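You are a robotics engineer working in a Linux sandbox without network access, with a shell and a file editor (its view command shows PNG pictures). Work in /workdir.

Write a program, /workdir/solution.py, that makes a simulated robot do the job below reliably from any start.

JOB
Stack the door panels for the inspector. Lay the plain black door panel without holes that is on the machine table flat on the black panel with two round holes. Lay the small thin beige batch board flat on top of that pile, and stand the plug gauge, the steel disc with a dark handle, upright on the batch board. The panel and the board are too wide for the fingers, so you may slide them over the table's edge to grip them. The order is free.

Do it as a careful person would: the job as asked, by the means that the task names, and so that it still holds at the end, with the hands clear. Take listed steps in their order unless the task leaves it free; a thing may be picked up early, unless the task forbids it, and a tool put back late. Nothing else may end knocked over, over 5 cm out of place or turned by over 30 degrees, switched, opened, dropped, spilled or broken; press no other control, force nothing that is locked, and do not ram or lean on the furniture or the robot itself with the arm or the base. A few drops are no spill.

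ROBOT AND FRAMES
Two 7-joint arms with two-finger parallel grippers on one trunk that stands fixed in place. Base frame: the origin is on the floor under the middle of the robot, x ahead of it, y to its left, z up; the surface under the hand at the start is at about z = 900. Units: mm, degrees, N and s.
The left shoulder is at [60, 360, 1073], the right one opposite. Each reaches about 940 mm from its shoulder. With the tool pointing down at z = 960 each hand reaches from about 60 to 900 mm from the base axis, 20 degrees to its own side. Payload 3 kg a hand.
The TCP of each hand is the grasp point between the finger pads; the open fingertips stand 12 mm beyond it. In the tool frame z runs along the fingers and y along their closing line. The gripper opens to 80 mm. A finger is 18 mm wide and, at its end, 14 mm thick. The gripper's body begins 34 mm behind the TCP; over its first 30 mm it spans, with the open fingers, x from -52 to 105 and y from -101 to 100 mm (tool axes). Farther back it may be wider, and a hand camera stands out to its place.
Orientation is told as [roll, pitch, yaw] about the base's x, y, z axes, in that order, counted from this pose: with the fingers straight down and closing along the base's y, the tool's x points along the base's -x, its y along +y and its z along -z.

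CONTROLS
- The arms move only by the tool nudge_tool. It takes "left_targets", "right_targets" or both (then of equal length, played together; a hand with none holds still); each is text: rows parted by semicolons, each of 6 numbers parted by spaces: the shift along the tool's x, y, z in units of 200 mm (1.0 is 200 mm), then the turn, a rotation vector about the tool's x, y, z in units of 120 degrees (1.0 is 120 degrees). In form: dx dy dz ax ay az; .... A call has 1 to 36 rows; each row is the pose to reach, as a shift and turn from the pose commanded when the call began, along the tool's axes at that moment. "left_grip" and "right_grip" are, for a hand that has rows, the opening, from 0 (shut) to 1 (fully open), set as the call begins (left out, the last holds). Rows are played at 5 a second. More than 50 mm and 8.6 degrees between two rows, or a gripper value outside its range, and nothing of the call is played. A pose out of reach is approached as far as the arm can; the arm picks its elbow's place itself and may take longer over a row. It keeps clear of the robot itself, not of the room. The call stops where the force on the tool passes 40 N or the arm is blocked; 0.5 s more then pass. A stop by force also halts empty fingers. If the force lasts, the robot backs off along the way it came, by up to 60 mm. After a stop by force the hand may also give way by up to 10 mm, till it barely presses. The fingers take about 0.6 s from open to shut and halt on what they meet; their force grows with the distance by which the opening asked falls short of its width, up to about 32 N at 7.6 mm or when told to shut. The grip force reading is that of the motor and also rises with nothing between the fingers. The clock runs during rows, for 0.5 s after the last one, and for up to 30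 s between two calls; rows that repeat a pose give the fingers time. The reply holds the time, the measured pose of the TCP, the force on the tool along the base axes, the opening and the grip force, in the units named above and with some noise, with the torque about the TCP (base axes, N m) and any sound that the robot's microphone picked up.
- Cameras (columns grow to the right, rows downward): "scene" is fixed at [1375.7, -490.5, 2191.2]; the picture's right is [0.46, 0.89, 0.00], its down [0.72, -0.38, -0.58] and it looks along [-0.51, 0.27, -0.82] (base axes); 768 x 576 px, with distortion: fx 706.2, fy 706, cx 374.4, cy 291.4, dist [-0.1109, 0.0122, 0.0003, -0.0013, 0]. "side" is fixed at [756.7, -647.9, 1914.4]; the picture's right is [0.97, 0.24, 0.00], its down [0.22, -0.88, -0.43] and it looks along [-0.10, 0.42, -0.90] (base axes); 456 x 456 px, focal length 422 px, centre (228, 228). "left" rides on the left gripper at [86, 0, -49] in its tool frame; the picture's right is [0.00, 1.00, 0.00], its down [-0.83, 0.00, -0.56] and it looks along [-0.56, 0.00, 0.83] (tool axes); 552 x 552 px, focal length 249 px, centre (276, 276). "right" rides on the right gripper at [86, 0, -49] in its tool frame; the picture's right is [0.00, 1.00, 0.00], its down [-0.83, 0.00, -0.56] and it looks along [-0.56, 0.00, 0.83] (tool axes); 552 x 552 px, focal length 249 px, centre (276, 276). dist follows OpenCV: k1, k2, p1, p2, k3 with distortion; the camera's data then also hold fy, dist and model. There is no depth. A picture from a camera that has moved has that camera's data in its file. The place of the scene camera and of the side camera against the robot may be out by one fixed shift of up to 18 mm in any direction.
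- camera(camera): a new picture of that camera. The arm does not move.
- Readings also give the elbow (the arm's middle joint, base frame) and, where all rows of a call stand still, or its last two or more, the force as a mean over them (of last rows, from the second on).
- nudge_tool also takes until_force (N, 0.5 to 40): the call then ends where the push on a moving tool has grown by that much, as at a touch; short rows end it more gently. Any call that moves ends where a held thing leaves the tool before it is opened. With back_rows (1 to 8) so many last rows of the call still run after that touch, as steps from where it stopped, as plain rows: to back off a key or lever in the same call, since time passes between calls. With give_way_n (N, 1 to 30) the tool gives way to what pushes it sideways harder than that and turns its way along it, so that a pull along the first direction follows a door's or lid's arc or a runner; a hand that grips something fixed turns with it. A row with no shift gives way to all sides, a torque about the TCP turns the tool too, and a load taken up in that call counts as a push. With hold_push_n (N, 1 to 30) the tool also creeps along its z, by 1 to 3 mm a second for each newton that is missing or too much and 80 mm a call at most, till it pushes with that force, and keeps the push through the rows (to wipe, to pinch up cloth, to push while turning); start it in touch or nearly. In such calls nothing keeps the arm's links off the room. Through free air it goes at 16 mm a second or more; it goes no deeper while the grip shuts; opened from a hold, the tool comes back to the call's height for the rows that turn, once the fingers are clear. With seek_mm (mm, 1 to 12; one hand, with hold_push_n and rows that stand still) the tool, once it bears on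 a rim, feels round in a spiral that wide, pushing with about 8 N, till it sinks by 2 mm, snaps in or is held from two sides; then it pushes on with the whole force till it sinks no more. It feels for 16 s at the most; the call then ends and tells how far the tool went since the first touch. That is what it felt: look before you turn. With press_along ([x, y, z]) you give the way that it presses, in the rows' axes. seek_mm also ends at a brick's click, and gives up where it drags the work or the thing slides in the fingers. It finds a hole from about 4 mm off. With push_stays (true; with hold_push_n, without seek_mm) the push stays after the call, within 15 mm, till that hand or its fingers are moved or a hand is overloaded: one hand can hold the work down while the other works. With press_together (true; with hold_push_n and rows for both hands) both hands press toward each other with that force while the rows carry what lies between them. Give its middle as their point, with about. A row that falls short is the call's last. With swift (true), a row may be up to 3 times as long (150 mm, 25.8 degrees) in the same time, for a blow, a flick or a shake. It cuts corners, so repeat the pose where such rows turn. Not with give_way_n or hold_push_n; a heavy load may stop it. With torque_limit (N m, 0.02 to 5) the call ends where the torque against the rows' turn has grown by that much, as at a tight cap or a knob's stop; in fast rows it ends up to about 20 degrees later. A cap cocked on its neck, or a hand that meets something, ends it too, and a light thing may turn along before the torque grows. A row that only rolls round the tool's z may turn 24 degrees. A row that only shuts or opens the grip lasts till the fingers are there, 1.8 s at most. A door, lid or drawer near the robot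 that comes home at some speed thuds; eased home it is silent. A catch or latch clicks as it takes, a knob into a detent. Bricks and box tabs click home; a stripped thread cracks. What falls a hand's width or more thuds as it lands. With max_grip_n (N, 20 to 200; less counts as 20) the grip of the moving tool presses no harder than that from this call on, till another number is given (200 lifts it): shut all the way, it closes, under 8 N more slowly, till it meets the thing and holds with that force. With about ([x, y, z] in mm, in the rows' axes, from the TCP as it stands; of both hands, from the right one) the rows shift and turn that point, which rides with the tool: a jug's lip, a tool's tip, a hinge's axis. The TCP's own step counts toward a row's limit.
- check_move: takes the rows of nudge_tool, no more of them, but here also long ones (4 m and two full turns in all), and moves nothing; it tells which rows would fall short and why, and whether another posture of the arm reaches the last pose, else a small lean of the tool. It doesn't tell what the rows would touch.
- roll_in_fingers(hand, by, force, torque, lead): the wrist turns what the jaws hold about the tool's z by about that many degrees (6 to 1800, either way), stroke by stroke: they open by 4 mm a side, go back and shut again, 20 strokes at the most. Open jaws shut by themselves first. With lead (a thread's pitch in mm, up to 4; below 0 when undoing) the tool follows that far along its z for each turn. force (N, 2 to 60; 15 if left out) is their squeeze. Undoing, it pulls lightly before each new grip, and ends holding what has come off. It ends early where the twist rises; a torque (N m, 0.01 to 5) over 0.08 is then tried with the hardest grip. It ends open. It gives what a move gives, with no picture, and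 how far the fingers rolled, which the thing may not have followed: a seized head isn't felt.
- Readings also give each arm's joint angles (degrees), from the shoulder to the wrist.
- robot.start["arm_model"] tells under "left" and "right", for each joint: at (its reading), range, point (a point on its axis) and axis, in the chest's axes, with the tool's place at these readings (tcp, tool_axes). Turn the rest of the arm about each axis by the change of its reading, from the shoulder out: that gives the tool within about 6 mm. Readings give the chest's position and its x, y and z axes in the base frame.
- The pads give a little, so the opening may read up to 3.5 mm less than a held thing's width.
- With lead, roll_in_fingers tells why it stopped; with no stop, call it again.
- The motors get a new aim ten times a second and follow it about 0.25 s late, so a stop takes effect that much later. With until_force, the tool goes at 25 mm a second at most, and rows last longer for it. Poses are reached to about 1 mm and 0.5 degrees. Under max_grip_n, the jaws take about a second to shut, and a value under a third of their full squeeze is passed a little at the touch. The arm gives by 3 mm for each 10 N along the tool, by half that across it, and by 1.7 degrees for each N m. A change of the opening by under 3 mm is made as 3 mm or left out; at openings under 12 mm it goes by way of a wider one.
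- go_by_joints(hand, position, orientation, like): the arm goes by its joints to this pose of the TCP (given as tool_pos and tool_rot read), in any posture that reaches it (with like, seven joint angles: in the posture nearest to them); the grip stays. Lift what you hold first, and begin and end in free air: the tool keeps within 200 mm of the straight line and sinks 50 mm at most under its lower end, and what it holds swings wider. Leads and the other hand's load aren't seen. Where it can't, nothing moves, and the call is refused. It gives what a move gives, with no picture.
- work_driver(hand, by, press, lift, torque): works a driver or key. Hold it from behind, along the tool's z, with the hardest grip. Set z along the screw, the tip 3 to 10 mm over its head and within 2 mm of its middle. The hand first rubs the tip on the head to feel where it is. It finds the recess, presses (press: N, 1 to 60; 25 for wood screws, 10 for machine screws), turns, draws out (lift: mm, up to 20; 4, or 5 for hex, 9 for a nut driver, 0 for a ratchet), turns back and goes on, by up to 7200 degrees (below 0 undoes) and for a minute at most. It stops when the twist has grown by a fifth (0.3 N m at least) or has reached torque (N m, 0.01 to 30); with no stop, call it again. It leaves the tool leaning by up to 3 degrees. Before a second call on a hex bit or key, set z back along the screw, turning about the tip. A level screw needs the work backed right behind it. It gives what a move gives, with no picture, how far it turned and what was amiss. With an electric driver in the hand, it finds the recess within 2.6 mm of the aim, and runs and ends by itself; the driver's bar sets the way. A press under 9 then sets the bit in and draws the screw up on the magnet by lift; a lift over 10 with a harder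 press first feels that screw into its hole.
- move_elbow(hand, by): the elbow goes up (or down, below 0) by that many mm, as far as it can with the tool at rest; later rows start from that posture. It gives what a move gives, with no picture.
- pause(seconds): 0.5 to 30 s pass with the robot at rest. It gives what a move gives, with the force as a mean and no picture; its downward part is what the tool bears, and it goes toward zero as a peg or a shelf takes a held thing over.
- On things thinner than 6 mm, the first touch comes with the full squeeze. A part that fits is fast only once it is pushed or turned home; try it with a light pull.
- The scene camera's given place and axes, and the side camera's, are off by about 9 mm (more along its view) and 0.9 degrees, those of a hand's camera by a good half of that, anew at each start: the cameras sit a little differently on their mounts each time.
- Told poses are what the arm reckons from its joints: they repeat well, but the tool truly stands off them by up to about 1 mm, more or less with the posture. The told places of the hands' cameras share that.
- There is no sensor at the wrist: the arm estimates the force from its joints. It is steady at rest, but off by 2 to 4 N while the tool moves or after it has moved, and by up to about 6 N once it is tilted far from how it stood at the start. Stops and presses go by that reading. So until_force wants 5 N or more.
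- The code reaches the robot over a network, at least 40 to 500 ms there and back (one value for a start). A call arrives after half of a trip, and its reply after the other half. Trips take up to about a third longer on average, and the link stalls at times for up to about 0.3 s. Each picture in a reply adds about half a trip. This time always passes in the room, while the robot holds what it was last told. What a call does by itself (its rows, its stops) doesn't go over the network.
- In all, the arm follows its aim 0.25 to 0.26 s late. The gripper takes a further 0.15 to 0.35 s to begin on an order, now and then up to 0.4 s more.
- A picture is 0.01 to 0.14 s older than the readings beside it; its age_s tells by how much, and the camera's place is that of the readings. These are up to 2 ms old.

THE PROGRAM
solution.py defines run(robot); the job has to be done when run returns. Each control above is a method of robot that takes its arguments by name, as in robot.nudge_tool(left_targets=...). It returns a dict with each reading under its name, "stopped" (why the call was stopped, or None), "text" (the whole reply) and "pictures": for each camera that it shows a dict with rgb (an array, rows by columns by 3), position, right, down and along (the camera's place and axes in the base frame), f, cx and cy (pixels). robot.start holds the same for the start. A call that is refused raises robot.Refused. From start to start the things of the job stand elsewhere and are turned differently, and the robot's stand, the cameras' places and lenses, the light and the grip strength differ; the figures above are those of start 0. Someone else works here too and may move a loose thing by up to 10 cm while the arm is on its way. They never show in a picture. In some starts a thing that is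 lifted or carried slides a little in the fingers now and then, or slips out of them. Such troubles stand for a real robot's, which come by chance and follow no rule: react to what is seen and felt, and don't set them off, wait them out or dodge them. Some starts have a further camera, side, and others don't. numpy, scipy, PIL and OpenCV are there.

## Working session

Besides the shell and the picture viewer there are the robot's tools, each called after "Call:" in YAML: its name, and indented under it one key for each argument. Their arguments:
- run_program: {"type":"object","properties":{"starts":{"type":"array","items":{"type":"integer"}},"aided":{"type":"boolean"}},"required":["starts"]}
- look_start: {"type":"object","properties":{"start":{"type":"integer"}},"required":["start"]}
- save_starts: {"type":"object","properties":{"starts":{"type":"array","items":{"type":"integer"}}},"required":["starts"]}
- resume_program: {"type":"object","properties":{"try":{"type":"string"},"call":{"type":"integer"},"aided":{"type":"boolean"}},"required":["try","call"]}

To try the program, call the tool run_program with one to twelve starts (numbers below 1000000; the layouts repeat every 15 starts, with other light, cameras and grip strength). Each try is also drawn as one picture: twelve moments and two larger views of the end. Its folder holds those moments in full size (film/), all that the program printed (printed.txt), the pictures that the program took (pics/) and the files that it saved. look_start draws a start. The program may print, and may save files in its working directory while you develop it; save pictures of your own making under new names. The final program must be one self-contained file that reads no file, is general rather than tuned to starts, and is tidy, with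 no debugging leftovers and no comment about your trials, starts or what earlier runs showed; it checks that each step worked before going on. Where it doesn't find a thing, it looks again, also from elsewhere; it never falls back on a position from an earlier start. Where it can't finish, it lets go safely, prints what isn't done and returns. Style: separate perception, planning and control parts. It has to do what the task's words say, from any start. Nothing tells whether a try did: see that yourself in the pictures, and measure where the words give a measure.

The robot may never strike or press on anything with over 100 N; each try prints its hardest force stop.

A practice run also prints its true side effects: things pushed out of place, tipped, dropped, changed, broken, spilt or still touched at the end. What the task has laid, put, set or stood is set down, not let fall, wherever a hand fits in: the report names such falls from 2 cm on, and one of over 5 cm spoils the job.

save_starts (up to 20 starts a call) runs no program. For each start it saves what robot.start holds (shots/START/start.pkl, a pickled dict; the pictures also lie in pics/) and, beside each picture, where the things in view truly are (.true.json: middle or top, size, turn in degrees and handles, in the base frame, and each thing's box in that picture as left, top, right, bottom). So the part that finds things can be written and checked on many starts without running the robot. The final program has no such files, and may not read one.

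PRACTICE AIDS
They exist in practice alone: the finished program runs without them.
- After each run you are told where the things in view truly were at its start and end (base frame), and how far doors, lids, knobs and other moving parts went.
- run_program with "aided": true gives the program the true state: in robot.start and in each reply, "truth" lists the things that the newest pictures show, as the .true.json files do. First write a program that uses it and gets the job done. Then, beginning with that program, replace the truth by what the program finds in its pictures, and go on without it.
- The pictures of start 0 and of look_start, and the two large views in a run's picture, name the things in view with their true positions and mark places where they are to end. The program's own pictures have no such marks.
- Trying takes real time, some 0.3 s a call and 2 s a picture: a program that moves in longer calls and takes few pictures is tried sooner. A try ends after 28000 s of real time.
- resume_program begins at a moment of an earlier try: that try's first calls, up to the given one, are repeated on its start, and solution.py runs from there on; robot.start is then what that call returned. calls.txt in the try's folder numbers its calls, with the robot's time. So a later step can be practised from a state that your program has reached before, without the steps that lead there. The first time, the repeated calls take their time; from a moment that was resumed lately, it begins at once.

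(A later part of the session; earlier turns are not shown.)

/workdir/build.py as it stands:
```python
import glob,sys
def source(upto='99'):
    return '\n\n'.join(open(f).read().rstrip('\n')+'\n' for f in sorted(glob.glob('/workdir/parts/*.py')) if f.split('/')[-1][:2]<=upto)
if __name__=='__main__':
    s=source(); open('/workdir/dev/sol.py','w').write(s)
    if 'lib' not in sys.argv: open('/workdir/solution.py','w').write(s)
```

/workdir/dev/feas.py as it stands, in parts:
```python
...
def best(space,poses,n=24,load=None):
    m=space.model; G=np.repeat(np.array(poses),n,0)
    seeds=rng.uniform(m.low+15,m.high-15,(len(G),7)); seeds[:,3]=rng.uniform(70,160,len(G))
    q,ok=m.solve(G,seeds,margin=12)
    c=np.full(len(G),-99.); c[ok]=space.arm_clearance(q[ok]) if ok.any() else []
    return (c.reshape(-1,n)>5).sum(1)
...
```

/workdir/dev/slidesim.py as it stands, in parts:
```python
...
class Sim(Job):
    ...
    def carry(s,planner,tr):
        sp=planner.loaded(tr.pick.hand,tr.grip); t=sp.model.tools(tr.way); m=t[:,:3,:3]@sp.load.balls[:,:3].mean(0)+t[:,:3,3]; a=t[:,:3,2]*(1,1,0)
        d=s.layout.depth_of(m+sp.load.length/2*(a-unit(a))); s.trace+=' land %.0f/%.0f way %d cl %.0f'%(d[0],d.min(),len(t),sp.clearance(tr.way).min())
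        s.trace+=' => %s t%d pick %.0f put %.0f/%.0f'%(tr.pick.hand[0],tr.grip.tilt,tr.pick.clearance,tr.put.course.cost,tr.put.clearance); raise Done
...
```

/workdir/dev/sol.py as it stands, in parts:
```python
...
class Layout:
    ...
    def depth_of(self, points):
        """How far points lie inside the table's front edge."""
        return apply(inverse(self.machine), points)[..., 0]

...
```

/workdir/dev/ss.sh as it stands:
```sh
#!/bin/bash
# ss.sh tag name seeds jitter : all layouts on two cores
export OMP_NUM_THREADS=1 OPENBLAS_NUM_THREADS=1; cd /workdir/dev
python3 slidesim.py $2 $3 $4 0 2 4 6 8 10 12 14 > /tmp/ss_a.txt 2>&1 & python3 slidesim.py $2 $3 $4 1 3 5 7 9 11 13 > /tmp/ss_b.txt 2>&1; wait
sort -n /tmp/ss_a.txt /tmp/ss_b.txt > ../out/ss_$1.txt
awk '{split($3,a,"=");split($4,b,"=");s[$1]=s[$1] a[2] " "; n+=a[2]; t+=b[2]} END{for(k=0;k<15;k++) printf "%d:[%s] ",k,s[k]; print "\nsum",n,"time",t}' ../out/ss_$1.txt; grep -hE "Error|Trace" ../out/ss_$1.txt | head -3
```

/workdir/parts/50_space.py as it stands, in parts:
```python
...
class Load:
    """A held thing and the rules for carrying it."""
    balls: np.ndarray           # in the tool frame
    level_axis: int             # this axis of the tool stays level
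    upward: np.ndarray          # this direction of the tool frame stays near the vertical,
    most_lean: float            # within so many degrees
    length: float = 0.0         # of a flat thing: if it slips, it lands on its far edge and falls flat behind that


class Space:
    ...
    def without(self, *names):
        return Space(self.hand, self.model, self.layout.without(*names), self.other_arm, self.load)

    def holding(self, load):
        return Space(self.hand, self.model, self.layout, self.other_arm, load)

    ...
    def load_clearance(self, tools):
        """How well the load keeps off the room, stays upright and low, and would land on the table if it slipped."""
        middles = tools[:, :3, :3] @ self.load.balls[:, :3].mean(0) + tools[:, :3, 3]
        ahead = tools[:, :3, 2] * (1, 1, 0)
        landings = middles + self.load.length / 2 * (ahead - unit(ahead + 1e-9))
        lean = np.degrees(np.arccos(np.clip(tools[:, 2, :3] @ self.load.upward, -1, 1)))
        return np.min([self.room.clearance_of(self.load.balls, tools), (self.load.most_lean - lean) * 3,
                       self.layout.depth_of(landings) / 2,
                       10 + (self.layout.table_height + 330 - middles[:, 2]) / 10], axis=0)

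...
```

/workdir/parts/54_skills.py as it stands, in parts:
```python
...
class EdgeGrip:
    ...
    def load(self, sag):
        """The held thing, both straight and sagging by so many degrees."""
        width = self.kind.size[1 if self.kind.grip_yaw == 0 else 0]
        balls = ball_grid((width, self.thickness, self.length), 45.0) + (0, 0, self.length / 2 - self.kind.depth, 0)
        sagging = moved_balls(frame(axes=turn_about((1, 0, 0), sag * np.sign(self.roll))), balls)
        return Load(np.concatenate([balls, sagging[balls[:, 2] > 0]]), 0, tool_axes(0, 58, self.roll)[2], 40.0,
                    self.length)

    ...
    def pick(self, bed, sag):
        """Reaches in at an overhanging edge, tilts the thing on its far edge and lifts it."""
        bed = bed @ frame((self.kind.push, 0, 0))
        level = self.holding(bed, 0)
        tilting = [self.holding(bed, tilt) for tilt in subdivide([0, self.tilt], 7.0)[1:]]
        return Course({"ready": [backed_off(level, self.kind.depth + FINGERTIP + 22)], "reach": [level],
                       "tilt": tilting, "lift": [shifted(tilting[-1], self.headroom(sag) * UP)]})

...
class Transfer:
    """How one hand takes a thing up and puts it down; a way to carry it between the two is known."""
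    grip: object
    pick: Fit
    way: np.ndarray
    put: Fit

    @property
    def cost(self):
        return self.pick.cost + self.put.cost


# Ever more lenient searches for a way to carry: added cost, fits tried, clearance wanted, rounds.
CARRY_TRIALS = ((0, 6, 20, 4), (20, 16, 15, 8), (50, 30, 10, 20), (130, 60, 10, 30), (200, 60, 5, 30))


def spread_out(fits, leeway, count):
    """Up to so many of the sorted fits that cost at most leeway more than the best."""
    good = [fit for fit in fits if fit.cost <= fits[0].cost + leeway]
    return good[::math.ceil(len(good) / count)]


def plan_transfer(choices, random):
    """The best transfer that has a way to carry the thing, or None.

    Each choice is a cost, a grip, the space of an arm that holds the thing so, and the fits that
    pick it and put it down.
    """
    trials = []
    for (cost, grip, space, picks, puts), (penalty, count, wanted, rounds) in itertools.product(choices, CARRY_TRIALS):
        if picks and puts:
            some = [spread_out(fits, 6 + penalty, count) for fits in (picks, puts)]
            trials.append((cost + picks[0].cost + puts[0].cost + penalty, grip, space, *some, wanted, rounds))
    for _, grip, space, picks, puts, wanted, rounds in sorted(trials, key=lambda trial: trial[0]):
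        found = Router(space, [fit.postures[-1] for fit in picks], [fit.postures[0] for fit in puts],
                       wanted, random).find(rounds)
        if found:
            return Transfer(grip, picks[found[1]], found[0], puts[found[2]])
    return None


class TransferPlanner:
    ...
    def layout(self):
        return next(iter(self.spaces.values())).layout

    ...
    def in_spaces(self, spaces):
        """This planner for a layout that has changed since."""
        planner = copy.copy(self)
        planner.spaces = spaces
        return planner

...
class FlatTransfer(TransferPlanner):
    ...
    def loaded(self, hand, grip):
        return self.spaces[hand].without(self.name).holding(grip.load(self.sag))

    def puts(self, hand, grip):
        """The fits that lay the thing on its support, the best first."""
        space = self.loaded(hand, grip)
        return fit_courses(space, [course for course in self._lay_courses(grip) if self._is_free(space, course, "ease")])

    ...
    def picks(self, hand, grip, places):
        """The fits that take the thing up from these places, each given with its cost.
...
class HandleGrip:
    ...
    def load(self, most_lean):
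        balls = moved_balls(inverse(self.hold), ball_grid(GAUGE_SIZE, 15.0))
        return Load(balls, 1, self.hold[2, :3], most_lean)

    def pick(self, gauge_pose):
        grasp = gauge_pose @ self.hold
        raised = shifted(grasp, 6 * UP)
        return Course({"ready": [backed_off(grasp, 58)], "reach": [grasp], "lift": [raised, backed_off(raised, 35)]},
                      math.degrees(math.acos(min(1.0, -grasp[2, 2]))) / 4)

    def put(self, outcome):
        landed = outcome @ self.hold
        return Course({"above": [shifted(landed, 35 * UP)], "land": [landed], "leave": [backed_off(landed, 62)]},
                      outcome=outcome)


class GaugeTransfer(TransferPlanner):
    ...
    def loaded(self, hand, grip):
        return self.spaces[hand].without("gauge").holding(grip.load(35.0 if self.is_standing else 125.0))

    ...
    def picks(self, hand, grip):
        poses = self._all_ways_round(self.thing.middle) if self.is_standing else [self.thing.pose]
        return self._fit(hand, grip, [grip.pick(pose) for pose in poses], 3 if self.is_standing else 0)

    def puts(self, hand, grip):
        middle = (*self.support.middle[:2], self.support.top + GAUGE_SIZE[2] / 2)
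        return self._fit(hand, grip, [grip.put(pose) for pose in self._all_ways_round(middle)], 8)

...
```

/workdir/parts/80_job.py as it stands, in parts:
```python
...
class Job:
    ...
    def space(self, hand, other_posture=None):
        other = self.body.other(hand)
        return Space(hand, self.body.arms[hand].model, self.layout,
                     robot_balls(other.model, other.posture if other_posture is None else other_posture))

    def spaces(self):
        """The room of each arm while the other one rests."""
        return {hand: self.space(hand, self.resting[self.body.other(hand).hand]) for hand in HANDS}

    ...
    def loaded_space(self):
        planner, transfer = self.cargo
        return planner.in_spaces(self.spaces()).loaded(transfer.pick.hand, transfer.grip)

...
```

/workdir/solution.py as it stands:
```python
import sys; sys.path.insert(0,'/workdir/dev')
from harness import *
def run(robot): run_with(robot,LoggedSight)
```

```bash
cd /workdir; export OMP_NUM_THREADS=1 OPENBLAS_NUM_THREADS=1; python3 - <<'E'
import re
def sub(f,a,b):
    t=open(f).read(); assert t.count(a)==1,(f,a,t.count(a)); open(f,'w').write(t.replace(a,b))
sub('parts/50_space.py','''it lands on its far edge and falls flat behind that
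''','''it lands on its far edge and falls flat behind that
    leeway: float = 0.0         # by how much the rule that it would then stay on the table is eased
''')
sub('parts/50_space.py','self.layout.depth_of(landings) / 2,','(self.layout.depth_of(landings) + self.load.leeway) / 2,')
sub('parts/54_skills.py','''    grip: object
    pick: Fit
''','''    grip: object
    load: Load
    pick: Fit
''')
sub('parts/54_skills.py','''added cost, fits tried, clearance wanted, rounds.
CARRY_TRIALS = ((0, 6, 20, 4), (20, 16, 15, 8), (50, 30, 10, 20), (130, 60, 10, 30), (200, 60, 5, 30))''',
'''added cost, fits tried, clearance wanted, rounds, the load's leeway.
CARRY_TRIALS = ((0, 6, 20, 4, 0), (20, 16, 15, 8, 0), (50, 30, 15, 10, 30), (90, 30, 15, 12, 150),
                (130, 60, 10, 25, 150), (200, 60, 5, 30, 300))''')
sub('parts/54_skills.py','''    for (cost, grip, space, picks, puts), (penalty, count, wanted, rounds) in itertools.product(choices, CARRY_TRIALS):
        if picks and puts:
            some = [spread_out(fits, 6 + penalty, count) for fits in (picks, puts)]
            trials.append((cost + picks[0].cost + puts[0].cost + penalty, grip, space, *some, wanted, rounds))
''','''    for cost, grip, space, picks, puts in choices:
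        for penalty, count, wanted, rounds, leeway in CARRY_TRIALS if picks and puts else ():
            some = [spread_out(fits, 6 + penalty, count) for fits in (picks, puts)]
            trials.append((cost + picks[0].cost + puts[0].cost + penalty, grip,
                           space.holding(replace(space.load, leeway=leeway)), *some, wanted, rounds))
''')
sub('parts/54_skills.py','Transfer(grip, picks[found[1]]','Transfer(grip, space.load, picks[found[1]]')
sub('parts/54_skills.py','def spread_out(fits, leeway, count):\n    """Up to so many of the sorted fits that cost at most leeway more than the best."""\n    good = [fit for fit in fits if fit.cost <= fits[0].cost + leeway]',
 'def spread_out(fits, surcharge, count):\n    """Up to so many of the sorted fits that cost at most the surcharge more than the best."""\n    good = [fit for fit in fits if fit.cost <= fits[0].cost + surcharge]')
sub('parts/80_job.py','return planner.in_spaces(self.spaces()).loaded(transfer.pick.hand, transfer.grip)','return self.spaces()[transfer.pick.hand].without(planner.name).holding(transfer.load)')
sub('dev/slidesim.py',"sp=planner.loaded(tr.pick.hand,tr.grip);","sp=planner.loaded(tr.pick.hand,tr.grip).holding(replace(tr.load,leeway=999));")
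sub('dev/slidesim.py',"s.trace+=' land %.0f/%.0f way %d cl %.0f'%(d[0],d.min(),","s.trace+=' lee %d land %.0f/%.0f (%d%%<20) way %d cl %.0f'%(tr.load.leeway,d[0],d.min(),100*(d<20).mean(),")
E
python3 build.py lib; cd dev; (timeout 500 python3 slidesim.py plain 3 0 2 > /tmp/a.txt 2>&1 & timeout 500 python3 slidesim.py plain 3 0 14 12 1 7 > /tmp/b.txt 2>&1; wait); cat /tmp/a.txt /tmp/b.txt | cut -c1-200
```

```text
2 0 n=2 t=118 (152,-83,12) lLE(71,73,12) lPI(25,72,48) lee 150 land 32/-103 (68%<20) way 88 cl 15 => l t30 pick 37 put 92/45
2 1 n=2 t=92 (154,-79,13) lLE(74,37,13) lPI(35,127,60) lee 150 land 62/-101 (55%<20) way 115 cl 18 => l t30 pick 32 put 44/17
2 2 n=2 t=71 (155,-81,13) lLE(75,35,13) lPI(25,124,48) lee 150 land 35/-104 (61%<20) way 113 cl 15 => l t30 pick 44 put 92/34
14 0 n=1 t=14 (128,12,-23) rPI(43,-123,-75) lee 0 land 52/49 (0%<20) way 44 cl 14 => r t50 pick 27 put 62/32
14 1 n=1 t=16 (127,8,-25) rPI(43,-127,-75) lee 0 land 51/51 (0%<20) way 78 cl 8 => r t50 pick 27 put 62/37
14 2 n=1 t=10 (128,9,-23) rPI(43,-126,-75) lee 0 land 52/52 (0%<20) way 55 cl 11 => r t50 pick 27 put 62/32
12 0 n=1 t=75 (128,-63,-58) lPI(35,117,-120) lee 150 land 60/-79 (43%<20) way 79 cl 16 => l t30 pick 42 put 92/40
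12 1 n=1 t=56 (127,-65,-57) lPI(43,115,-105) lee 30 land 52/3 (16%<20) way 86 cl 12 => l t50 pick 31 put 47/29
12 2 n=1 t=37 (127,-63,-58) lPI(35,72,-120) lee 30 land 43/18 (7%<20) way 113 cl 15 => l t30 pick 20 put 35/35
1 0 n=1 t=30 (131,72,161) lPI(47,-18,90) lee 0 land 57/36 (0%<20) way 101 cl 15 => r t30 pick 28 put 32/39
1 1 n=1 t=35 (131,74,161) lPI(48,29,90) lee 0 land 58/41 (0%<20) way 87 cl 18 => r t30 pick 43 put 32/40
1 2 n=1 t=16 (129,71,159) lPI(48,-19,90) lee 0 land 59/40 (0%<20) way 73 cl 15 => r t30 pick 43 put 32/39
7 0 n=1 t=18 (116,95,-121) rPI(48,95,-90) lee 0 land 57/41 (0%<20) way 64 cl 17 => r t50 pick 43 put 47/39
7 1 n=1 t=21 (118,93,-121) rPI(48,93,-90) lee 30 land 57/3 (36%<20) way 71 cl 16 => r t50 pick 23 put 82/41
7 2 n=1 t=14 (117,97,-121) rPI(48,97,-90) lee 0 land 56/51 (0%<20) way 61 cl 15 => r t50 pick 23 put 47/39
```

```bash
cd /workdir; export OMP_NUM_THREADS=1 OPENBLAS_NUM_THREADS=1; python3 - <<'E'
def sub(f,a,b):
    t=open(f).read(); assert t.count(a)==1,(f,a,t.count(a)); open(f,'w').write(t.replace(a,b))
t=open('parts/54_skills.py').read()
a=t.index('# Ever more lenient searches'); b=t.index('def spread_out')
t=t[:a]+'''# Ever more lenient searches for a way to carry. Each has its added cost, the surcharge and the number of
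# the fits that it tries, the clearance that it wants, its rounds and the load's leeway.
CARRY_TRIALS = ((0, 6, 6, 20, 4, 0), (20, 26, 16, 15, 8, 0), (40, 26, 16, 15, 8, 30), (60, 6, 6, 18, 6, 150),
                (80, 26, 16, 15, 8, 150), (110, 56, 30, 10, 20, 150), (190, 136, 60, 10, 30, 150),
                (260, 206, 60, 5, 30, 300))


'''+t[b:]
open('parts/54_skills.py','w').write(t)
sub('parts/54_skills.py','for penalty, count, wanted, rounds, leeway in CARRY_TRIALS','for penalty, surcharge, count, wanted, rounds, leeway in CARRY_TRIALS')
sub('parts/54_skills.py','spread_out(fits, 6 + penalty, count)','spread_out(fits, surcharge, count)')
sub('parts/54_skills.py','return self.pick.cost + self.put.cost\n','return self.pick.cost + self.put.cost + self.load.leeway / 3\n')
E
python3 build.py lib; cd dev; (timeout 560 python3 slidesim.py plain 3 0 2 14 > /tmp/a.txt 2>&1 & timeout 560 python3 slidesim.py plain 3 0 12 1 7 10 > /tmp/b.txt 2>&1; wait); cat /tmp/a.txt /tmp/b.txt | cut -c1-200
```

```text
2 0 n=2 t=61 (152,-83,12) lLE(67,48,12) lPI(35,137,60) lee 150 land 57/-111 (50%<20) way 76 cl 19 => l t30 pick 21 put 10/24
2 1 n=2 t=56 (154,-79,13) lLE(74,37,13) lPI(35,127,60) lee 150 land 62/-97 (46%<20) way 112 cl 18 => l t30 pick 43 put 10/27
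2 2 n=2 t=57 (155,-81,13) lLE(75,35,13) lPI(35,124,60) lee 150 land 61/-114 (51%<20) way 94 cl 18 => l t30 pick 42 put 10/27
14 0 n=1 t=9 (128,12,-23) rPI(43,-123,-75) lee 0 land 52/49 (0%<20) way 44 cl 14 => r t50 pick 27 put 62/32
14 1 n=1 t=10 (127,8,-25) rPI(43,-127,-75) lee 0 land 51/51 (0%<20) way 78 cl 8 => r t50 pick 27 put 62/37
14 2 n=1 t=10 (128,9,-23) rPI(43,-126,-75) lee 0 land 52/52 (0%<20) way 55 cl 11 => r t50 pick 27 put 62/32
12 0 n=1 t=26 (128,-63,-58) lPI(43,117,-105) lee 30 land 53/6 (25%<20) way 101 cl 13 => l t50 pick 30 put 0/34
12 1 n=1 t=23 (127,-65,-57) lPI(43,115,-105) lee 150 land 54/-102 (44%<20) way 100 cl 19 => l t30 pick 34 put 10/35
12 2 n=1 t=36 (127,-63,-58) lPI(43,117,-105) lee 150 land 53/-109 (63%<20) way 87 cl 18 => l t30 pick 22 put 10/34
1 0 n=1 t=24 (131,72,161) lPI(47,-18,90) lee 0 land 57/36 (0%<20) way 101 cl 15 => r t30 pick 28 put 32/39
1 1 n=1 t=30 (131,74,161) lPI(48,29,90) lee 0 land 58/41 (0%<20) way 87 cl 18 => r t30 pick 43 put 32/40
1 2 n=1 t=13 (129,71,159) lPI(48,-19,90) lee 0 land 59/40 (0%<20) way 73 cl 15 => r t30 pick 43 put 32/39
7 0 n=1 t=17 (116,95,-121) rPI(48,95,-90) lee 0 land 57/41 (0%<20) way 64 cl 17 => r t50 pick 43 put 47/39
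7 1 n=1 t=18 (118,93,-121) rPI(48,93,-90) lee 30 land 57/32 (0%<20) way 63 cl 16 => r t50 pick 23 put 47/38
7 2 n=1 t=14 (117,97,-121) rPI(48,97,-90) lee 0 land 56/51 (0%<20) way 61 cl 15 => r t50 pick 23 put 47/39
10 0 n=1 t=10 (159,-6,-89) lLE(47,84,-89) lee 0 land 60/40 (0%<20) way 106 cl 20 => l t30 pick 33 put 10/41
10 1 n=1 t=12 (159,-5,-88) lLE(47,85,-88) lee 0 land 59/42 (0%<20) way 101 cl 21 => l t30 pick 32 put 10/28
10 2 n=1 t=10 (160,-7,-87) lLE(48,38,-87) lee 0 land 58/58 (0%<20) way 91 cl 20 => l t30 pick 19 put 10/33
```

```bash
cd /workdir/dev; timeout 570 ./ss.sh b2 board 2 0; cut -c1-150 ../out/ss_b2.txt | sed 's/pick.*put/put/' | awk 'NR%2==1'
```

```text
0:[1 1 ] 1:[1 1 ] 2:[2 2 ] 3:[2 1 ] 4:[1 1 ] 5:[1 1 ] 6:[1 1 ] 7:[1 1 ] 8:[1 1 ] 9:[1 1 ] 10:[1 1 ] 11:[1 1 ] 12:[1 1 ] 13:[1 1 ] 14:[1 1 ] 
sum 33 time 356
0 0 n=1 t=11 (206,-880,-114) rPR(27,-970,-165) lee 0 land 60/60 (0%<20) way 31 cl 30 => r t50 put 4/42
1 0 n=1 t=8 (51,-855,-140) rPR(31,-855,-180) lee 0 land 51/51 (0%<20) way 20 cl 21 => r t50 put 0/28
2 0 n=2 t=28 (211,-903,44) lLE(27,-768,44) lPR(31,-769,-0) lee 0 land 50/50 (0%<20) way 58 cl 22 => l t50 put 4/36
3 0 n=2 t=23 (61,-793,-17) rLE(31,-973,-17) rPR(31,-972,0) lee 0 land 55/55 (0%<20) way 46 cl 21 => r t50 put 4/37
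4 0 n=1 t=8 (132,-811,-178) rPR(31,-946,180) lee 0 land 52/52 (0%<20) way 33 cl 26 => r t50 put 0/43
5 0 n=1 t=10 (110,-943,-174) rPR(27,-1033,-165) lee 0 land 62/62 (0%<20) way 42 cl 23 => r t50 put 0/45
6 0 n=1 t=10 (74,-952,26) rPR(31,-1132,0) lee 0 land 52/52 (0%<20) way 36 cl 24 => r t50 put 0/26
7 0 n=1 t=9 (79,-774,-160) rPR(27,-954,-165) lee 0 land 63/63 (0%<20) way 18 cl 29 => r t50 put 4/38
8 0 n=1 t=9 (59,-904,-124) rPR(27,-859,-165) lee 0 land 64/64 (0%<20) way 31 cl 26 => r t50 put 4/28
9 0 n=1 t=9 (69,-864,40) rPR(27,-909,15) lee 0 land 51/51 (0%<20) way 21 cl 20 => r t50 put 0/44
10 0 n=1 t=11 (50,-999,24) rPR(27,-1134,15) lee 0 land 65/65 (0%<20) way 48 cl 29 => r t50 put 4/40
11 0 n=1 t=13 (184,-881,23) rPR(27,-1061,15) lee 0 land 64/64 (0%<20) way 58 cl 23 => r t50 put 4/34
12 0 n=1 t=11 (54,-769,-8) lPR(20,-769,-30) lee 0 land 56/56 (0%<20) way 54 cl 21 => l t50 put 4/35
13 0 n=1 t=10 (113,-774,-125) rPR(20,-864,-150) lee 0 land 55/55 (0%<20) way 17 cl 22 => r t50 put 0/45
14 0 n=1 t=12 (65,-718,68) rPR(20,-898,30) lee 0 land 55/55 (0%<20) way 33 cl 28 => r t50 put 0/33
```

```bash
cd /workdir; cat build.py; cat dev/logged.py; cat dev/brief.sh; cp dev/logged.py solution.py; ls runs 2>/dev/null | tail -3; ls | head -40
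```

```text
import glob,sys
def source(upto='99'):
    return '\n\n'.join(open(f).read().rstrip('\n')+'\n' for f in sorted(glob.glob('/workdir/parts/*.py')) if f.split('/')[-1][:2]<=upto)
if __name__=='__main__':
    s=source(); open('/workdir/dev/sol.py','w').write(s)
    if 'lib' not in sys.argv: open('/workdir/solution.py','w').write(s)
import sys; sys.path.insert(0,'/workdir/dev')
from harness import *
def run(robot): run_with(robot,LoggedSight)
#!/bin/bash
# only the troubles in a run's notes
for d in "$@"; do echo "== $d $(grep strength $d/notes.txt | cut -c1-30) $(ls $d/pics | grep -c side | sed 's/^0$/noside/;s/^[0-9]*$//')"; grep -E "Setback|MOVED|stopped|refused| !|Trace|Error|Not done|square|pull_down|put_back|deliver|sound|heard|reach| \?" $d/notes.txt | cut -c1-${W:-150}; done
032_start210
032_start211
032_start212
build.py
dev
out
parts
pics
runs
shots
solution.py
start0
```

Call:
run_program:
  starts: [211,302,312,307,314,300,303,304,305,310,308,313]
  aided: true

```text
start 211: the program ran to its end; ended at 603 s after 307 calls; force stops 1, the hardest at 40 N; side effects: none; picture: runs/033_start211/film.png
truly, at the start (base frame, mm): door panel middle [714.0, -177.0, 909.0], turned 116.0 degrees; bored door panel middle [351.0, -622.0, 909.0], turned 14.0 degrees; batch board middle [4.0, -779.0, 903.0], turned 175.0 degrees; plug gauge middle [557.0, -447.0, 938.0], turned 28.0 degrees; second cup bit middle [675.0, -238.0, 1102.0], turned to 0.0 degrees (shut 0.0, open 360.0); first cup bit middle [847.0, -65.0, 1102.0], turned to 0.0 degrees (shut 0.0, open 360.0); second boring head middle [674.0, -237.0, 1290.0], slid to -0.0 (shut 0.0, open 192.0); first boring head middle [846.0, -64.0, 1290.0], slid to -0.0 (shut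 0.0, open 192.0); second depth wheel middle [642.0, -205.0, 1398.0], turned to 180.0 degrees (shut 0.0, open 180.0); wood chip middle [936.0, 16.0, 902.0], turned -105.0 degrees
truly, at the end (base frame, mm): door panel middle [349.0, -631.0, 927.0], turned -169.0 degrees; bored door panel middle [354.0, -634.0, 909.0], turned 10.0 degrees; batch board middle [350.0, -631.0, 936.0], turned -159.0 degrees; plug gauge middle [350.0, -631.0, 977.0], turned -68.0 degrees
truly, parts that move: second cup bit turns from 0 (shut) to 360 (open) degrees: 0 at the start, 0 to 0 on the way, 0 at the end; first cup bit turns from 0 (shut) to 360 (open) degrees: 0 at the start, 0 to 0 on the way, 0 at the end; second boring head slides from 0 (shut) to 192 (open) mm: -0 at the start, -0 to -0 on the way, -0 at the end; first boring head slides from 0 (shut) to 192 (open) mm: -0 at the start, -0 to -0 on the way, -0 at the end; second depth wheel turns from 0 (shut) to 180 (open) degrees: 180 at the start, 180 to 180 on the way, 180 at the end; counter reset button slides from 0 (shut) to 5 (open) mm: -0 at the start, -0 to -0 on the way, -0 at the end; emergency stop button slides from 0 (shut) to 12 (open) mm: 0 at the start, 0 to 0 on the way, 0 at the end; mains switch turns from 0 (shut) to 90 (open) degrees: 90 at the start, 90 to 90 on the way, 90 at the end
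END calls 330 real 813 steps 22 setbacks 2 Done: the pile is stacked and the hands are clear.

start 302: the program ran to its end; ended at 708 s after 324 calls; force stops 0; side effects: none; picture: runs/033_start302/film.png
truly, at the start (base frame, mm): door panel middle [266.0, 658.0, 909.0], turned 57.0 degrees; bored door panel middle [562.0, 377.0, 909.0], turned 133.0 degrees; batch board middle [887.0, 117.0, 903.0], turned 89.0 degrees; plug gauge middle [774.0, 687.0, 938.0], turned -2.0 degrees; second cup bit middle [203.0, 710.0, 1102.0], turned to 0.0 degrees (shut 0.0, open 360.0); second boring head middle [202.0, 709.0, 1290.0], slid to -0.0 (shut 0.0, open 192.0)
truly, at the end (base frame, mm): door panel middle [560.0, 376.0, 927.0], turned 133.0 degrees; bored door panel middle [563.0, 378.0, 909.0], turned 133.0 degrees; batch board middle [562.0, 374.0, 936.0], turned 133.0 degrees; plug gauge middle [561.0, 375.0, 977.0], turned 18.0 degrees; first boring head middle [29.0, 882.0, 1290.0], slid to -0.0 (shut 0.0, open 192.0); first cup bit middle [30.0, 883.0, 1102.0], turned to 0.0 degrees (shut 0.0, open 360.0); second boring head middle [202.0, 709.0, 1290.0], slid to -0.0 (shut 0.0, open 192.0); second cup bit middle [203.0, 710.0, 1102.0], turned to 0.0 degrees (shut 0.0, open 360.0); wood chip middle [-17.0, 1011.0, 902.0], turned -25.0 degrees
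truly, parts that move: second cup bit turns from 0 (shut) to 360 (open) degrees: 0 at the start, 0 to 0 on the way, 0 at the end; second boring head slides from 0 (shut) to 192 (open) mm: -0 at the start, -0 to -0 on the way, -0 at the end; first cup bit turns from 0 (shut) to 360 (open) degrees: 0 at the start, 0 to 0 on the way, 0 at the end; first boring head slides from 0 (shut) to 192 (open) mm: -0 at the start, -0 to -0 on the way, -0 at the end; bore button slides from 0 (shut) to 5 (open) mm: -0 at the start, -0 to -0 on the way, -0 at the end; motor start button slides from 0 (shut) to 5 (open) mm: -0 at the start, -0 to -0 on the way, -0 at the end; counter reset button slides from 0 (shut) to 5 (open) mm: -0 at the start, -0 to -0 on the way, -0 at the end; motor stop button slides from 0 (shut) to 5 (open) mm: -0 at the start, -0 to -0 on the way, -0 at the end
END calls 348 real 1118 steps 27 setbacks 1 Done: the pile is stacked and the hands are clear.

start 312: the program ran to its end; ended at 422 s after 199 calls; force stops 2, the hardest at 40 N; side effects: none; picture: runs/033_start312/film.png
truly, at the start (base frame, mm): door panel middle [478.0, 446.0, 909.0], turned -58.0 degrees; bored door panel middle [443.0, 24.0, 909.0], turned 95.0 degrees; batch board middle [401.0, -260.0, 903.0], turned -8.0 degrees; plug gauge middle [864.0, -26.0, 938.0], turned 11.0 degrees; second cup bit middle [496.0, 509.0, 1102.0], turned to 0.0 degrees (shut 0.0, open 360.0); second boring head middle [494.0, 509.0, 1290.0], slid to -0.0 (shut 0.0, open 192.0); bore button middle [904.0, 95.0, 1085.0], slid to -0.0 (shut 0.0, open 5.0); emergency stop button middle [883.0, -320.0, 1090.0], slid to 0.0 (shut 0.0, open 12.0); drill head switch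 middle [899.0, -245.0, 1085.0], turned to 0.0 degrees (shut 0.0, open 90.0); second head switch middle [899.0, -185.0, 1085.0], turned to 90.0 degrees (shut 0.0, open 90.0); second depth wheel middle [450.0, 509.0, 1398.0], turned to 180.0 degrees (shut 0.0, open 180.0); motor start button middle [904.0, 20.0, 1085.0], slid to -0.0 (shut 0.0, open 5.0); first head switch middle [899.0, -125.0, 1085.0], turned to 90.0 degrees (shut 0.0, open 90.0); counter reset button middle [904.0, -50.0, 1175.0], slid to -0.0 (shut 0.0, open 5.0); air valve lever middle [887.0, -442.0, 1120.0], turned to 90.0 degrees (shut 0.0, open 90.0); motor stop button middle [904.0, -50.0, 1085.0], slid to -0.0 (shut 0.0, open 5.0)
truly, at the end (base frame, mm): door panel middle [448.0, 26.0, 927.0], turned 95.0 degrees; bored door panel middle [443.0, 24.0, 909.0], turned 95.0 degrees; batch board middle [450.0, 29.0, 936.0], turned 95.0 degrees; plug gauge middle [449.0, 29.0, 977.0], turned 30.0 degrees; first depth wheel middle [450.0, 753.0, 1398.0], turned to 180.0 degrees (shut 0.0, open 180.0)
truly, parts that move: second cup bit turns from 0 (shut) to 360 (open) degrees: 0 at the start, 0 to 0 on the way, 0 at the end; second boring head slides from 0 (shut) to 192 (open) mm: -0 at the start, -0 to -0 on the way, -0 at the end; bore button slides from 0 (shut) to 5 (open) mm: -0 at the start, -0 to -0 on the way, -0 at the end; emergency stop button slides from 0 (shut) to 12 (open) mm: 0 at the start, 0 to 0 on the way, 0 at the end; drill head switch turns from 0 (shut) to 90 (open) degrees: 0 at the start, 0 to 0 on the way, 0 at the end; second head switch turns from 0 (shut) to 90 (open) degrees: 90 at the start, 90 to 90 on the way, 90 at the end; second depth wheel turns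 from 0 (shut) to 180 (open) degrees: 180 at the start, 180 to 180 on the way, 180 at the end; motor start button slides from 0 (shut) to 5 (open) mm: -0 at the start, -0 to -0 on the way, -0 at the end
END calls 213 real 638 steps 14 setbacks 0 Done: the pile is stacked and the hands are clear.

start 307: the program ran to its end; ended at 436 s after 247 calls; force stops 0; side effects: none; picture: runs/033_start307/film.png
truly, at the start (base frame, mm): door panel middle [827.0, -116.0, 909.0], turned -166.0 degrees; bored door panel middle [465.0, -590.0, 909.0], turned -141.0 degrees; batch board middle [188.0, -706.0, 903.0], turned 155.0 degrees; plug gauge middle [665.0, -417.0, 938.0], turned -20.0 degrees; second cup bit middle [781.0, -202.0, 1102.0], turned to 0.0 degrees (shut 0.0, open 360.0); second boring head middle [780.0, -201.0, 1290.0], slid to -0.0 (shut 0.0, open 192.0); second depth wheel middle [749.0, -170.0, 1398.0], turned to 180.0 degrees (shut 0.0, open 180.0); first cup bit middle [954.0, -30.0, 1102.0], turned to 0.0 degrees (shut 0.0, open 360.0); first boring head middle [952.0, -29.0, 1290.0], slid to -0.0 (shut 0.0, open 192.0)
truly, at the end (base frame, mm): door panel middle [464.0, -594.0, 927.0], turned -142.0 degrees; bored door panel middle [465.0, -591.0, 909.0], turned -141.0 degrees; batch board middle [464.0, -593.0, 936.0], turned -143.0 degrees; plug gauge middle [464.0, -594.0, 977.0], turned -20.0 degrees
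truly, parts that move: second cup bit turns from 0 (shut) to 360 (open) degrees: 0 at the start, 0 to 0 on the way, 0 at the end; second boring head slides from 0 (shut) to 192 (open) mm: -0 at the start, -0 to -0 on the way, -0 at the end; second depth wheel turns from 0 (shut) to 180 (open) degrees: 180 at the start, 180 to 180 on the way, 180 at the end; first cup bit turns from 0 (shut) to 360 (open) degrees: 0 at the start, 0 to 0 on the way, 0 at the end; first boring head slides from 0 (shut) to 192 (open) mm: -0 at the start, -0 to -0 on the way, -0 at the end; motor start button slides from 0 (shut) to 5 (open) mm: -0 at the start, -0 to -0 on the way, -0 at the end; bore button slides from 0 (shut) to 5 (open) mm: -0 at the start, -0 to -0 on the way, -0 at the end; motor stop button slides from 0 (shut) to 5 (open) mm: -0 at the start, -0 to -0 on the way, -0 at the end
END calls 265 real 649 steps 18 setbacks 1 Done: the pile is stacked and the hands are clear.

start 314: the program ran to its end; ended at 441 s after 200 calls; force stops 3, the hardest at 40 N; side effects: none; picture: runs/033_start314/film.png
truly, at the start (base frame, mm): door panel middle [476.0, 319.0, 909.0], turned -24.0 degrees; bored door panel middle [720.0, -277.0, 909.0], turned 179.0 degrees; batch board middle [413.0, -411.0, 903.0], turned 67.0 degrees; plug gauge middle [602.0, 8.0, 938.0], turned 39.0 degrees; second cup bit middle [496.0, 309.0, 1102.0], turned to 0.0 degrees (shut 0.0, open 360.0); second boring head middle [494.0, 309.0, 1290.0], slid to -0.0 (shut 0.0, open 192.0); second depth wheel middle [449.0, 309.0, 1398.0], turned to 180.0 degrees (shut 0.0, open 180.0); emergency stop button middle [883.0, -520.0, 1090.0], slid to 0.0 (shut 0.0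, open 12.0); drill head switch middle [899.0, -445.0, 1085.0], turned to 0.0 degrees (shut 0.0, open 90.0); mains switch middle [900.0, -515.0, 1175.0], turned to 90.0 degrees (shut 0.0, open 90.0); second head switch middle [899.0, -385.0, 1085.0], turned to 90.0 degrees (shut 0.0, open 90.0); first head switch middle [899.0, -325.0, 1085.0], turned to 90.0 degrees (shut 0.0, open 90.0); counter reset button middle [904.0, -250.0, 1175.0], slid to -0.0 (shut 0.0, open 5.0)
truly, at the end (base frame, mm): door panel middle [719.0, -272.0, 927.0], turned -178.0 degrees; bored door panel middle [720.0, -278.0, 909.0], turned 177.0 degrees; batch board middle [718.0, -273.0, 936.0], turned 12.0 degrees; plug gauge middle [718.0, -274.0, 977.0], turned 39.0 degrees
truly, parts that move: second cup bit turns from 0 (shut) to 360 (open) degrees: 0 at the start, 0 to 0 on the way, 0 at the end; second boring head slides from 0 (shut) to 192 (open) mm: -0 at the start, -0 to -0 on the way, -0 at the end; second depth wheel turns from 0 (shut) to 180 (open) degrees: 180 at the start, 180 to 180 on the way, 180 at the end; emergency stop button slides from 0 (shut) to 12 (open) mm: 0 at the start, 0 to 0 on the way, 0 at the end; drill head switch turns from 0 (shut) to 90 (open) degrees: 0 at the start, 0 to 0 on the way, 0 at the end; mains switch turns from 0 (shut) to 90 (open) degrees: 90 at the start, 90 to 90 on the way, 90 at the end; second head switch turns from 0 (shut) to 90 (open) degrees: 90 at the start, 90 to 90 on the way, 90 at the end; first head switch turns from 0 (shut) to 90 (open) degrees: 90 at the start, 90 to 90 on the way, 90 at the end
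END calls 216 real 658 steps 17 setbacks 1 Done: the pile is stacked and the hands are clear.

start 300: the program ran to its end; ended at 449 s after 244 calls; force stops 3, the hardest at 40 N; side effects: none; picture: runs/033_start300/film.png
truly, at the start (base frame, mm): door panel middle [654.0, 456.0, 909.0], turned -112.0 degrees; bored door panel middle [662.0, -10.0, 909.0], turned 102.0 degrees; batch board middle [756.0, -522.0, 903.0], turned -113.0 degrees; plug gauge middle [852.0, -103.0, 938.0], turned -107.0 degrees; second cup bit middle [696.0, 359.0, 1102.0], turned to 0.0 degrees (shut 0.0, open 360.0); second boring head middle [694.0, 359.0, 1290.0], slid to -0.0 (shut 0.0, open 192.0)
truly, at the end (base frame, mm): door panel middle [662.0, -10.0, 927.0], turned -78.0 degrees; bored door panel middle [662.0, -10.0, 909.0], turned 102.0 degrees; batch board middle [663.0, -12.0, 936.0], turned -88.0 degrees; plug gauge middle [663.0, -12.0, 977.0], turned -107.0 degrees
truly, parts that move: second cup bit turns from 0 (shut) to 360 (open) degrees: 0 at the start, 0 to 0 on the way, 0 at the end; second boring head slides from 0 (shut) to 192 (open) mm: -0 at the start, -0 to -0 on the way, -0 at the end; second depth wheel turns from 0 (shut) to 180 (open) degrees: 180 at the start, 180 to 180 on the way, 180 at the end; first cup bit turns from 0 (shut) to 360 (open) degrees: 0 at the start, 0 to 0 on the way, 0 at the end; first boring head slides from 0 (shut) to 192 (open) mm: -0 at the start, -0 to -0 on the way, -0 at the end; mains switch turns from 0 (shut) to 90 (open) degrees: 90 at the start, 90 to 90 on the way, 90 at the end; emergency stop button slides from 0 (shut) to 12 (open) mm: 0 at the start, 0 to 0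 on the way, 0 at the end; second head switch turns from 0 (shut) to 90 (open) degrees: 90 at the start, 90 to 90 on the way, 90 at the end
END calls 260 real 622 steps 16 setbacks 0 Done: the pile is stacked and the hands are clear.

start 303: the program ran to its end; ended at 486 s after 219 calls; force stops 0; side effects: none; picture: runs/033_start303/film.png
truly, at the start (base frame, mm): door panel middle [741.0, -124.0, 909.0], turned 74.0 degrees; bored door panel middle [383.0, -453.0, 909.0], turned -141.0 degrees; batch board middle [91.0, -632.0, 903.0], turned -62.0 degrees; plug gauge middle [444.0, -701.0, 938.0], turned 50.0 degrees
truly, at the end (base frame, mm): door panel middle [390.0, -461.0, 927.0], turned -141.0 degrees; bored door panel middle [383.0, -453.0, 909.0], turned -141.0 degrees; batch board middle [391.0, -458.0, 936.0], turned -141.0 degrees; plug gauge middle [391.0, -457.0, 977.0], turned 31.0 degrees
truly, parts that move: motor stop button slides from 0 (shut) to 5 (open) mm: -0 at the start, -0 to -0 on the way, -0 at the end; counter reset button slides from 0 (shut) to 5 (open) mm: -0 at the start, -0 to -0 on the way, -0 at the end; first head switch turns from 0 (shut) to 90 (open) degrees: 90 at the start, 90 to 90 on the way, 90 at the end; motor start button slides from 0 (shut) to 5 (open) mm: -0 at the start, -0 to -0 on the way, -0 at the end; second head switch turns from 0 (shut) to 90 (open) degrees: 90 at the start, 90 to 90 on the way, 90 at the end; bore button slides from 0 (shut) to 5 (open) mm: -0 at the start, -0 to -0 on the way, -0 at the end; drill head switch turns from 0 (shut) to 90 (open) degrees: 0 at the start, 0 to 0 on the way, 0 at the end; emergency stop button slides from 0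 (shut) to 12 (open) mm: 0 at the start, 0 to 0 on the way, 0 at the end
END calls 235 real 719 steps 18 setbacks 1 Done: the pile is stacked and the hands are clear.

start 304: the program ran to its end; ended at 474 s after 229 calls; force stops 1, the hardest at 40 N; side effects: none; picture: runs/033_start304/film.png
truly, at the start (base frame, mm): door panel middle [726.0, -235.0, 909.0], turned 105.0 degrees; bored door panel middle [370.0, -606.0, 909.0], turned -150.0 degrees; batch board middle [166.0, -804.0, 903.0], turned 139.0 degrees; plug gauge middle [697.0, -812.0, 938.0], turned 89.0 degrees; second cup bit middle [746.0, -238.0, 1102.0], turned to 0.0 degrees (shut 0.0, open 360.0); second boring head middle [745.0, -237.0, 1290.0], slid to -0.0 (shut 0.0, open 192.0); second depth wheel middle [713.0, -205.0, 1398.0], turned to 180.0 degrees (shut 0.0, open 180.0)
truly, at the end (base frame, mm): door panel middle [373.0, -613.0, 927.0], turned -150.0 degrees; bored door panel middle [370.0, -606.0, 909.0], turned -150.0 degrees; batch board middle [372.0, -614.0, 936.0], turned -140.0 degrees; plug gauge middle [373.0, -613.0, 977.0], turned -51.0 degrees
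truly, parts that move: second cup bit turns from 0 (shut) to 360 (open) degrees: 0 at the start, 0 to 0 on the way, 0 at the end; second boring head slides from 0 (shut) to 192 (open) mm: -0 at the start, -0 to -0 on the way, -0 at the end; second depth wheel turns from 0 (shut) to 180 (open) degrees: 180 at the start, 180 to 180 on the way, 180 at the end; counter reset button slides from 0 (shut) to 5 (open) mm: -0 at the start, -0 to -0 on the way, -0 at the end; motor start button slides from 0 (shut) to 5 (open) mm: -0 at the start, -0 to -0 on the way, -0 at the end; motor stop button slides from 0 (shut) to 5 (open) mm: -0 at the start, -0 to -0 on the way, -0 at the end; first head switch turns from 0 (shut) to 90 (open) degrees: 90 at the start, 90 to 90 on the way, 90 at the end; second head switch turns from 0 (shut) to 90 (open) degrees: 90 at the start, 90 to 90 on the way, 90 at the end
END calls 248 real 671 steps 18 setbacks 1 Done: the pile is stacked and the hands are clear.

start 305: the program ran to its end; ended at 383 s after 215 calls; force stops 4, the hardest at 40 N; side effects: none; picture: runs/033_start305/film.png
truly, at the start (base frame, mm): door panel middle [597.0, 369.0, 909.0], turned -101.0 degrees; bored door panel middle [666.0, -156.0, 909.0], turned 108.0 degrees; batch board middle [611.0, -535.0, 903.0], turned -173.0 degrees; plug gauge middle [904.0, 195.0, 938.0], turned 90.0 degrees; second cup bit middle [646.0, 409.0, 1102.0], turned to 0.0 degrees (shut 0.0, open 360.0); second boring head middle [644.0, 409.0, 1290.0], slid to -0.0 (shut 0.0, open 192.0); second depth wheel middle [600.0, 409.0, 1398.0], turned to 180.0 degrees (shut 0.0, open 180.0)
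truly, at the end (base frame, mm): door panel middle [664.0, -154.0, 927.0], turned -72.0 degrees; bored door panel middle [667.0, -156.0, 909.0], turned 108.0 degrees; batch board middle [671.0, -156.0, 936.0], turned -70.0 degrees; plug gauge middle [672.0, -155.0, 977.0], turned 50.0 degrees
truly, parts that move: second cup bit turns from 0 (shut) to 360 (open) degrees: 0 at the start, 0 to 0 on the way, 0 at the end; second boring head slides from 0 (shut) to 192 (open) mm: -0 at the start, -0 to -0 on the way, -0 at the end; second depth wheel turns from 0 (shut) to 180 (open) degrees: 180 at the start, 180 to 180 on the way, 180 at the end; first boring head slides from 0 (shut) to 192 (open) mm: -0 at the start, -0 to -0 on the way, -0 at the end; first cup bit turns from 0 (shut) to 360 (open) degrees: 0 at the start, 0 to 0 on the way, 0 at the end; hinge arm turns from 0 (shut) to 100 (open) degrees: -0 at the start, -0 to -0 on the way, -0 at the end; motor start button slides from 0 (shut) to 5 (open) mm: -0 at the start, -0 to -0 on the way, -0 at the end; bore button slides from 0 (shut) to 5 (open) mm: -0 at the start, -0 to -0 on the way, -0 at the end
END calls 231 real 561 steps 14 setbacks 1 Done: the pile is stacked and the hands are clear.

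start 310: the program ran to its end; ended at 449 s after 247 calls; force stops 0; side effects: none; picture: runs/033_start310/film.png
truly, at the start (base frame, mm): door panel middle [609.0, 604.0, 909.0], turned -88.0 degrees; bored door panel middle [605.0, -56.0, 909.0], turned -50.0 degrees; batch board middle [507.0, -390.0, 903.0], turned 25.0 degrees; plug gauge middle [870.0, 188.0, 938.0], turned -5.0 degrees; second boring head middle [594.0, 609.0, 1290.0], slid to -0.0 (shut 0.0, open 192.0); second cup bit middle [596.0, 609.0, 1102.0], turned to 0.0 degrees (shut 0.0, open 360.0); second depth wheel middle [550.0, 609.0, 1398.0], turned to 180.0 degrees (shut 0.0, open 180.0)
truly, at the end (base frame, mm): door panel middle [601.0, -58.0, 927.0], turned -50.0 degrees; bored door panel middle [605.0, -56.0, 909.0], turned -50.0 degrees; batch board middle [601.0, -57.0, 936.0], turned 130.0 degrees; plug gauge middle [599.0, -56.0, 977.0], turned 175.0 degrees
truly, parts that move: second boring head slides from 0 (shut) to 192 (open) mm: -0 at the start, -0 to -0 on the way, -0 at the end; second cup bit turns from 0 (shut) to 360 (open) degrees: 0 at the start, 0 to 0 on the way, 0 at the end; second depth wheel turns from 0 (shut) to 180 (open) degrees: 180 at the start, 180 to 180 on the way, 180 at the end; first boring head slides from 0 (shut) to 192 (open) mm: -0 at the start, -0 to -0 on the way, -0 at the end; first cup bit turns from 0 (shut) to 360 (open) degrees: 0 at the start, 0 to 0 on the way, 0 at the end; hinge arm turns from 0 (shut) to 100 (open) degrees: -0 at the start, -0 to -0 on the way, -0 at the end; hinge arm turns from 0 (shut) to 100 (open) degrees: -0 at the start, -0 to -0 on the way, -0 at the end; hinge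 arm turns from 0 (shut) to 100 (open) degrees: -0 at the start, -0 to -0 on the way, -0 at the end
END calls 263 real 657 steps 16 setbacks 0 Done: the pile is stacked and the hands are clear.

start 308: the program ran to its end; ended at 436 s after 218 calls; force stops 0; side effects: none; picture: runs/033_start308/film.png
truly, at the start (base frame, mm): door panel middle [791.0, -180.0, 909.0], turned -82.0 degrees; bored door panel middle [337.0, -605.0, 909.0], turned 47.0 degrees; batch board middle [51.0, -817.0, 903.0], turned -168.0 degrees; plug gauge middle [702.0, -505.0, 938.0], turned 165.0 degrees; second cup bit middle [746.0, -238.0, 1102.0], turned to 0.0 degrees (shut 0.0, open 360.0); second boring head middle [745.0, -237.0, 1290.0], slid to -0.0 (shut 0.0, open 192.0); second depth wheel middle [713.0, -205.0, 1398.0], turned to 180.0 degrees (shut 0.0, open 180.0); first cup bit middle [918.0, -65.0, 1102.0], turned to 0.0 degrees (shut 0.0, open 360.0)
truly, at the end (base frame, mm): door panel middle [338.0, -606.0, 927.0], turned 47.0 degrees; bored door panel middle [336.0, -604.0, 909.0], turned 47.0 degrees; batch board middle [336.0, -608.0, 936.0], turned -143.0 degrees; plug gauge middle [336.0, -609.0, 977.0], turned 145.0 degrees
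truly, parts that move: second cup bit turns from 0 (shut) to 360 (open) degrees: 0 at the start, 0 to 0 on the way, 0 at the end; second boring head slides from 0 (shut) to 192 (open) mm: -0 at the start, -0 to -0 on the way, -0 at the end; second depth wheel turns from 0 (shut) to 180 (open) degrees: 180 at the start, 180 to 180 on the way, 180 at the end; first cup bit turns from 0 (shut) to 360 (open) degrees: 0 at the start, 0 to 0 on the way, 0 at the end; first boring head slides from 0 (shut) to 192 (open) mm: -0 at the start, -0 to -0 on the way, -0 at the end; hinge arm turns from 0 (shut) to 100 (open) degrees: -0 at the start, -0 to -0 on the way, -0 at the end; hinge arm turns from 0 (shut) to 100 (open) degrees: -0 at the start, -0 to -0 on the way, -0 at the end; hinge arm turns from 0 (shut) to 100 (open) degrees: -0 at the start, -0 to -0 on the way, -0 at the end
END calls 234 real 628 steps 15 setbacks 0 Done: the pile is stacked and the hands are clear.

start 313: the program ran to its end; ended at 406 s after 190 calls; force stops 0; side effects: none; picture: runs/033_start313/film.png
truly, at the start (base frame, mm): door panel middle [623.0, 341.0, 909.0], turned 129.0 degrees; bored door panel middle [647.0, -95.0, 909.0], turned 83.0 degrees; batch board middle [610.0, -415.0, 903.0], turned -125.0 degrees; plug gauge middle [905.0, -206.0, 938.0], turned 82.0 degrees; second boring head middle [644.0, 359.0, 1290.0], slid to -0.0 (shut 0.0, open 192.0); second cup bit middle [646.0, 359.0, 1102.0], turned to 0.0 degrees (shut 0.0, open 360.0); second depth wheel middle [600.0, 359.0, 1398.0], turned to 180.0 degrees (shut 0.0, open 180.0); first boring head middle [644.0, 603.0, 1290.0], slid to -0.0 (shut 0.0, open 192.0)
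truly, at the end (base frame, mm): door panel middle [636.0, -91.0, 927.0], turned 83.0 degrees; bored door panel middle [647.0, -95.0, 909.0], turned 83.0 degrees; batch board middle [637.0, -90.0, 936.0], turned -107.0 degrees; plug gauge middle [636.0, -91.0, 977.0], turned -117.0 degrees
truly, parts that move: second boring head slides from 0 (shut) to 192 (open) mm: -0 at the start, -0 to -0 on the way, -0 at the end; second cup bit turns from 0 (shut) to 360 (open) degrees: 0 at the start, 0 to 0 on the way, 0 at the end; second depth wheel turns from 0 (shut) to 180 (open) degrees: 180 at the start, 180 to 180 on the way, 180 at the end; first boring head slides from 0 (shut) to 192 (open) mm: -0 at the start, -0 to -0 on the way, -0 at the end; mains switch turns from 0 (shut) to 90 (open) degrees: 90 at the start, 90 to 90 on the way, 90 at the end; air valve lever turns from 0 (shut) to 90 (open) degrees: 90 at the start, 90 to 90 on the way, 90 at the end; emergency stop button slides from 0 (shut) to 12 (open) mm: 0 at the start, 0 to 0 on the way, 0 at the end; drill head switch turns from 0 (shut) to 90 (open) degrees: 0 at the start, 0 to 0 on the way, 0 at the end
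END calls 204 real 569 steps 13 setbacks 0 Done: the pile is stacked and the hands are clear.
```

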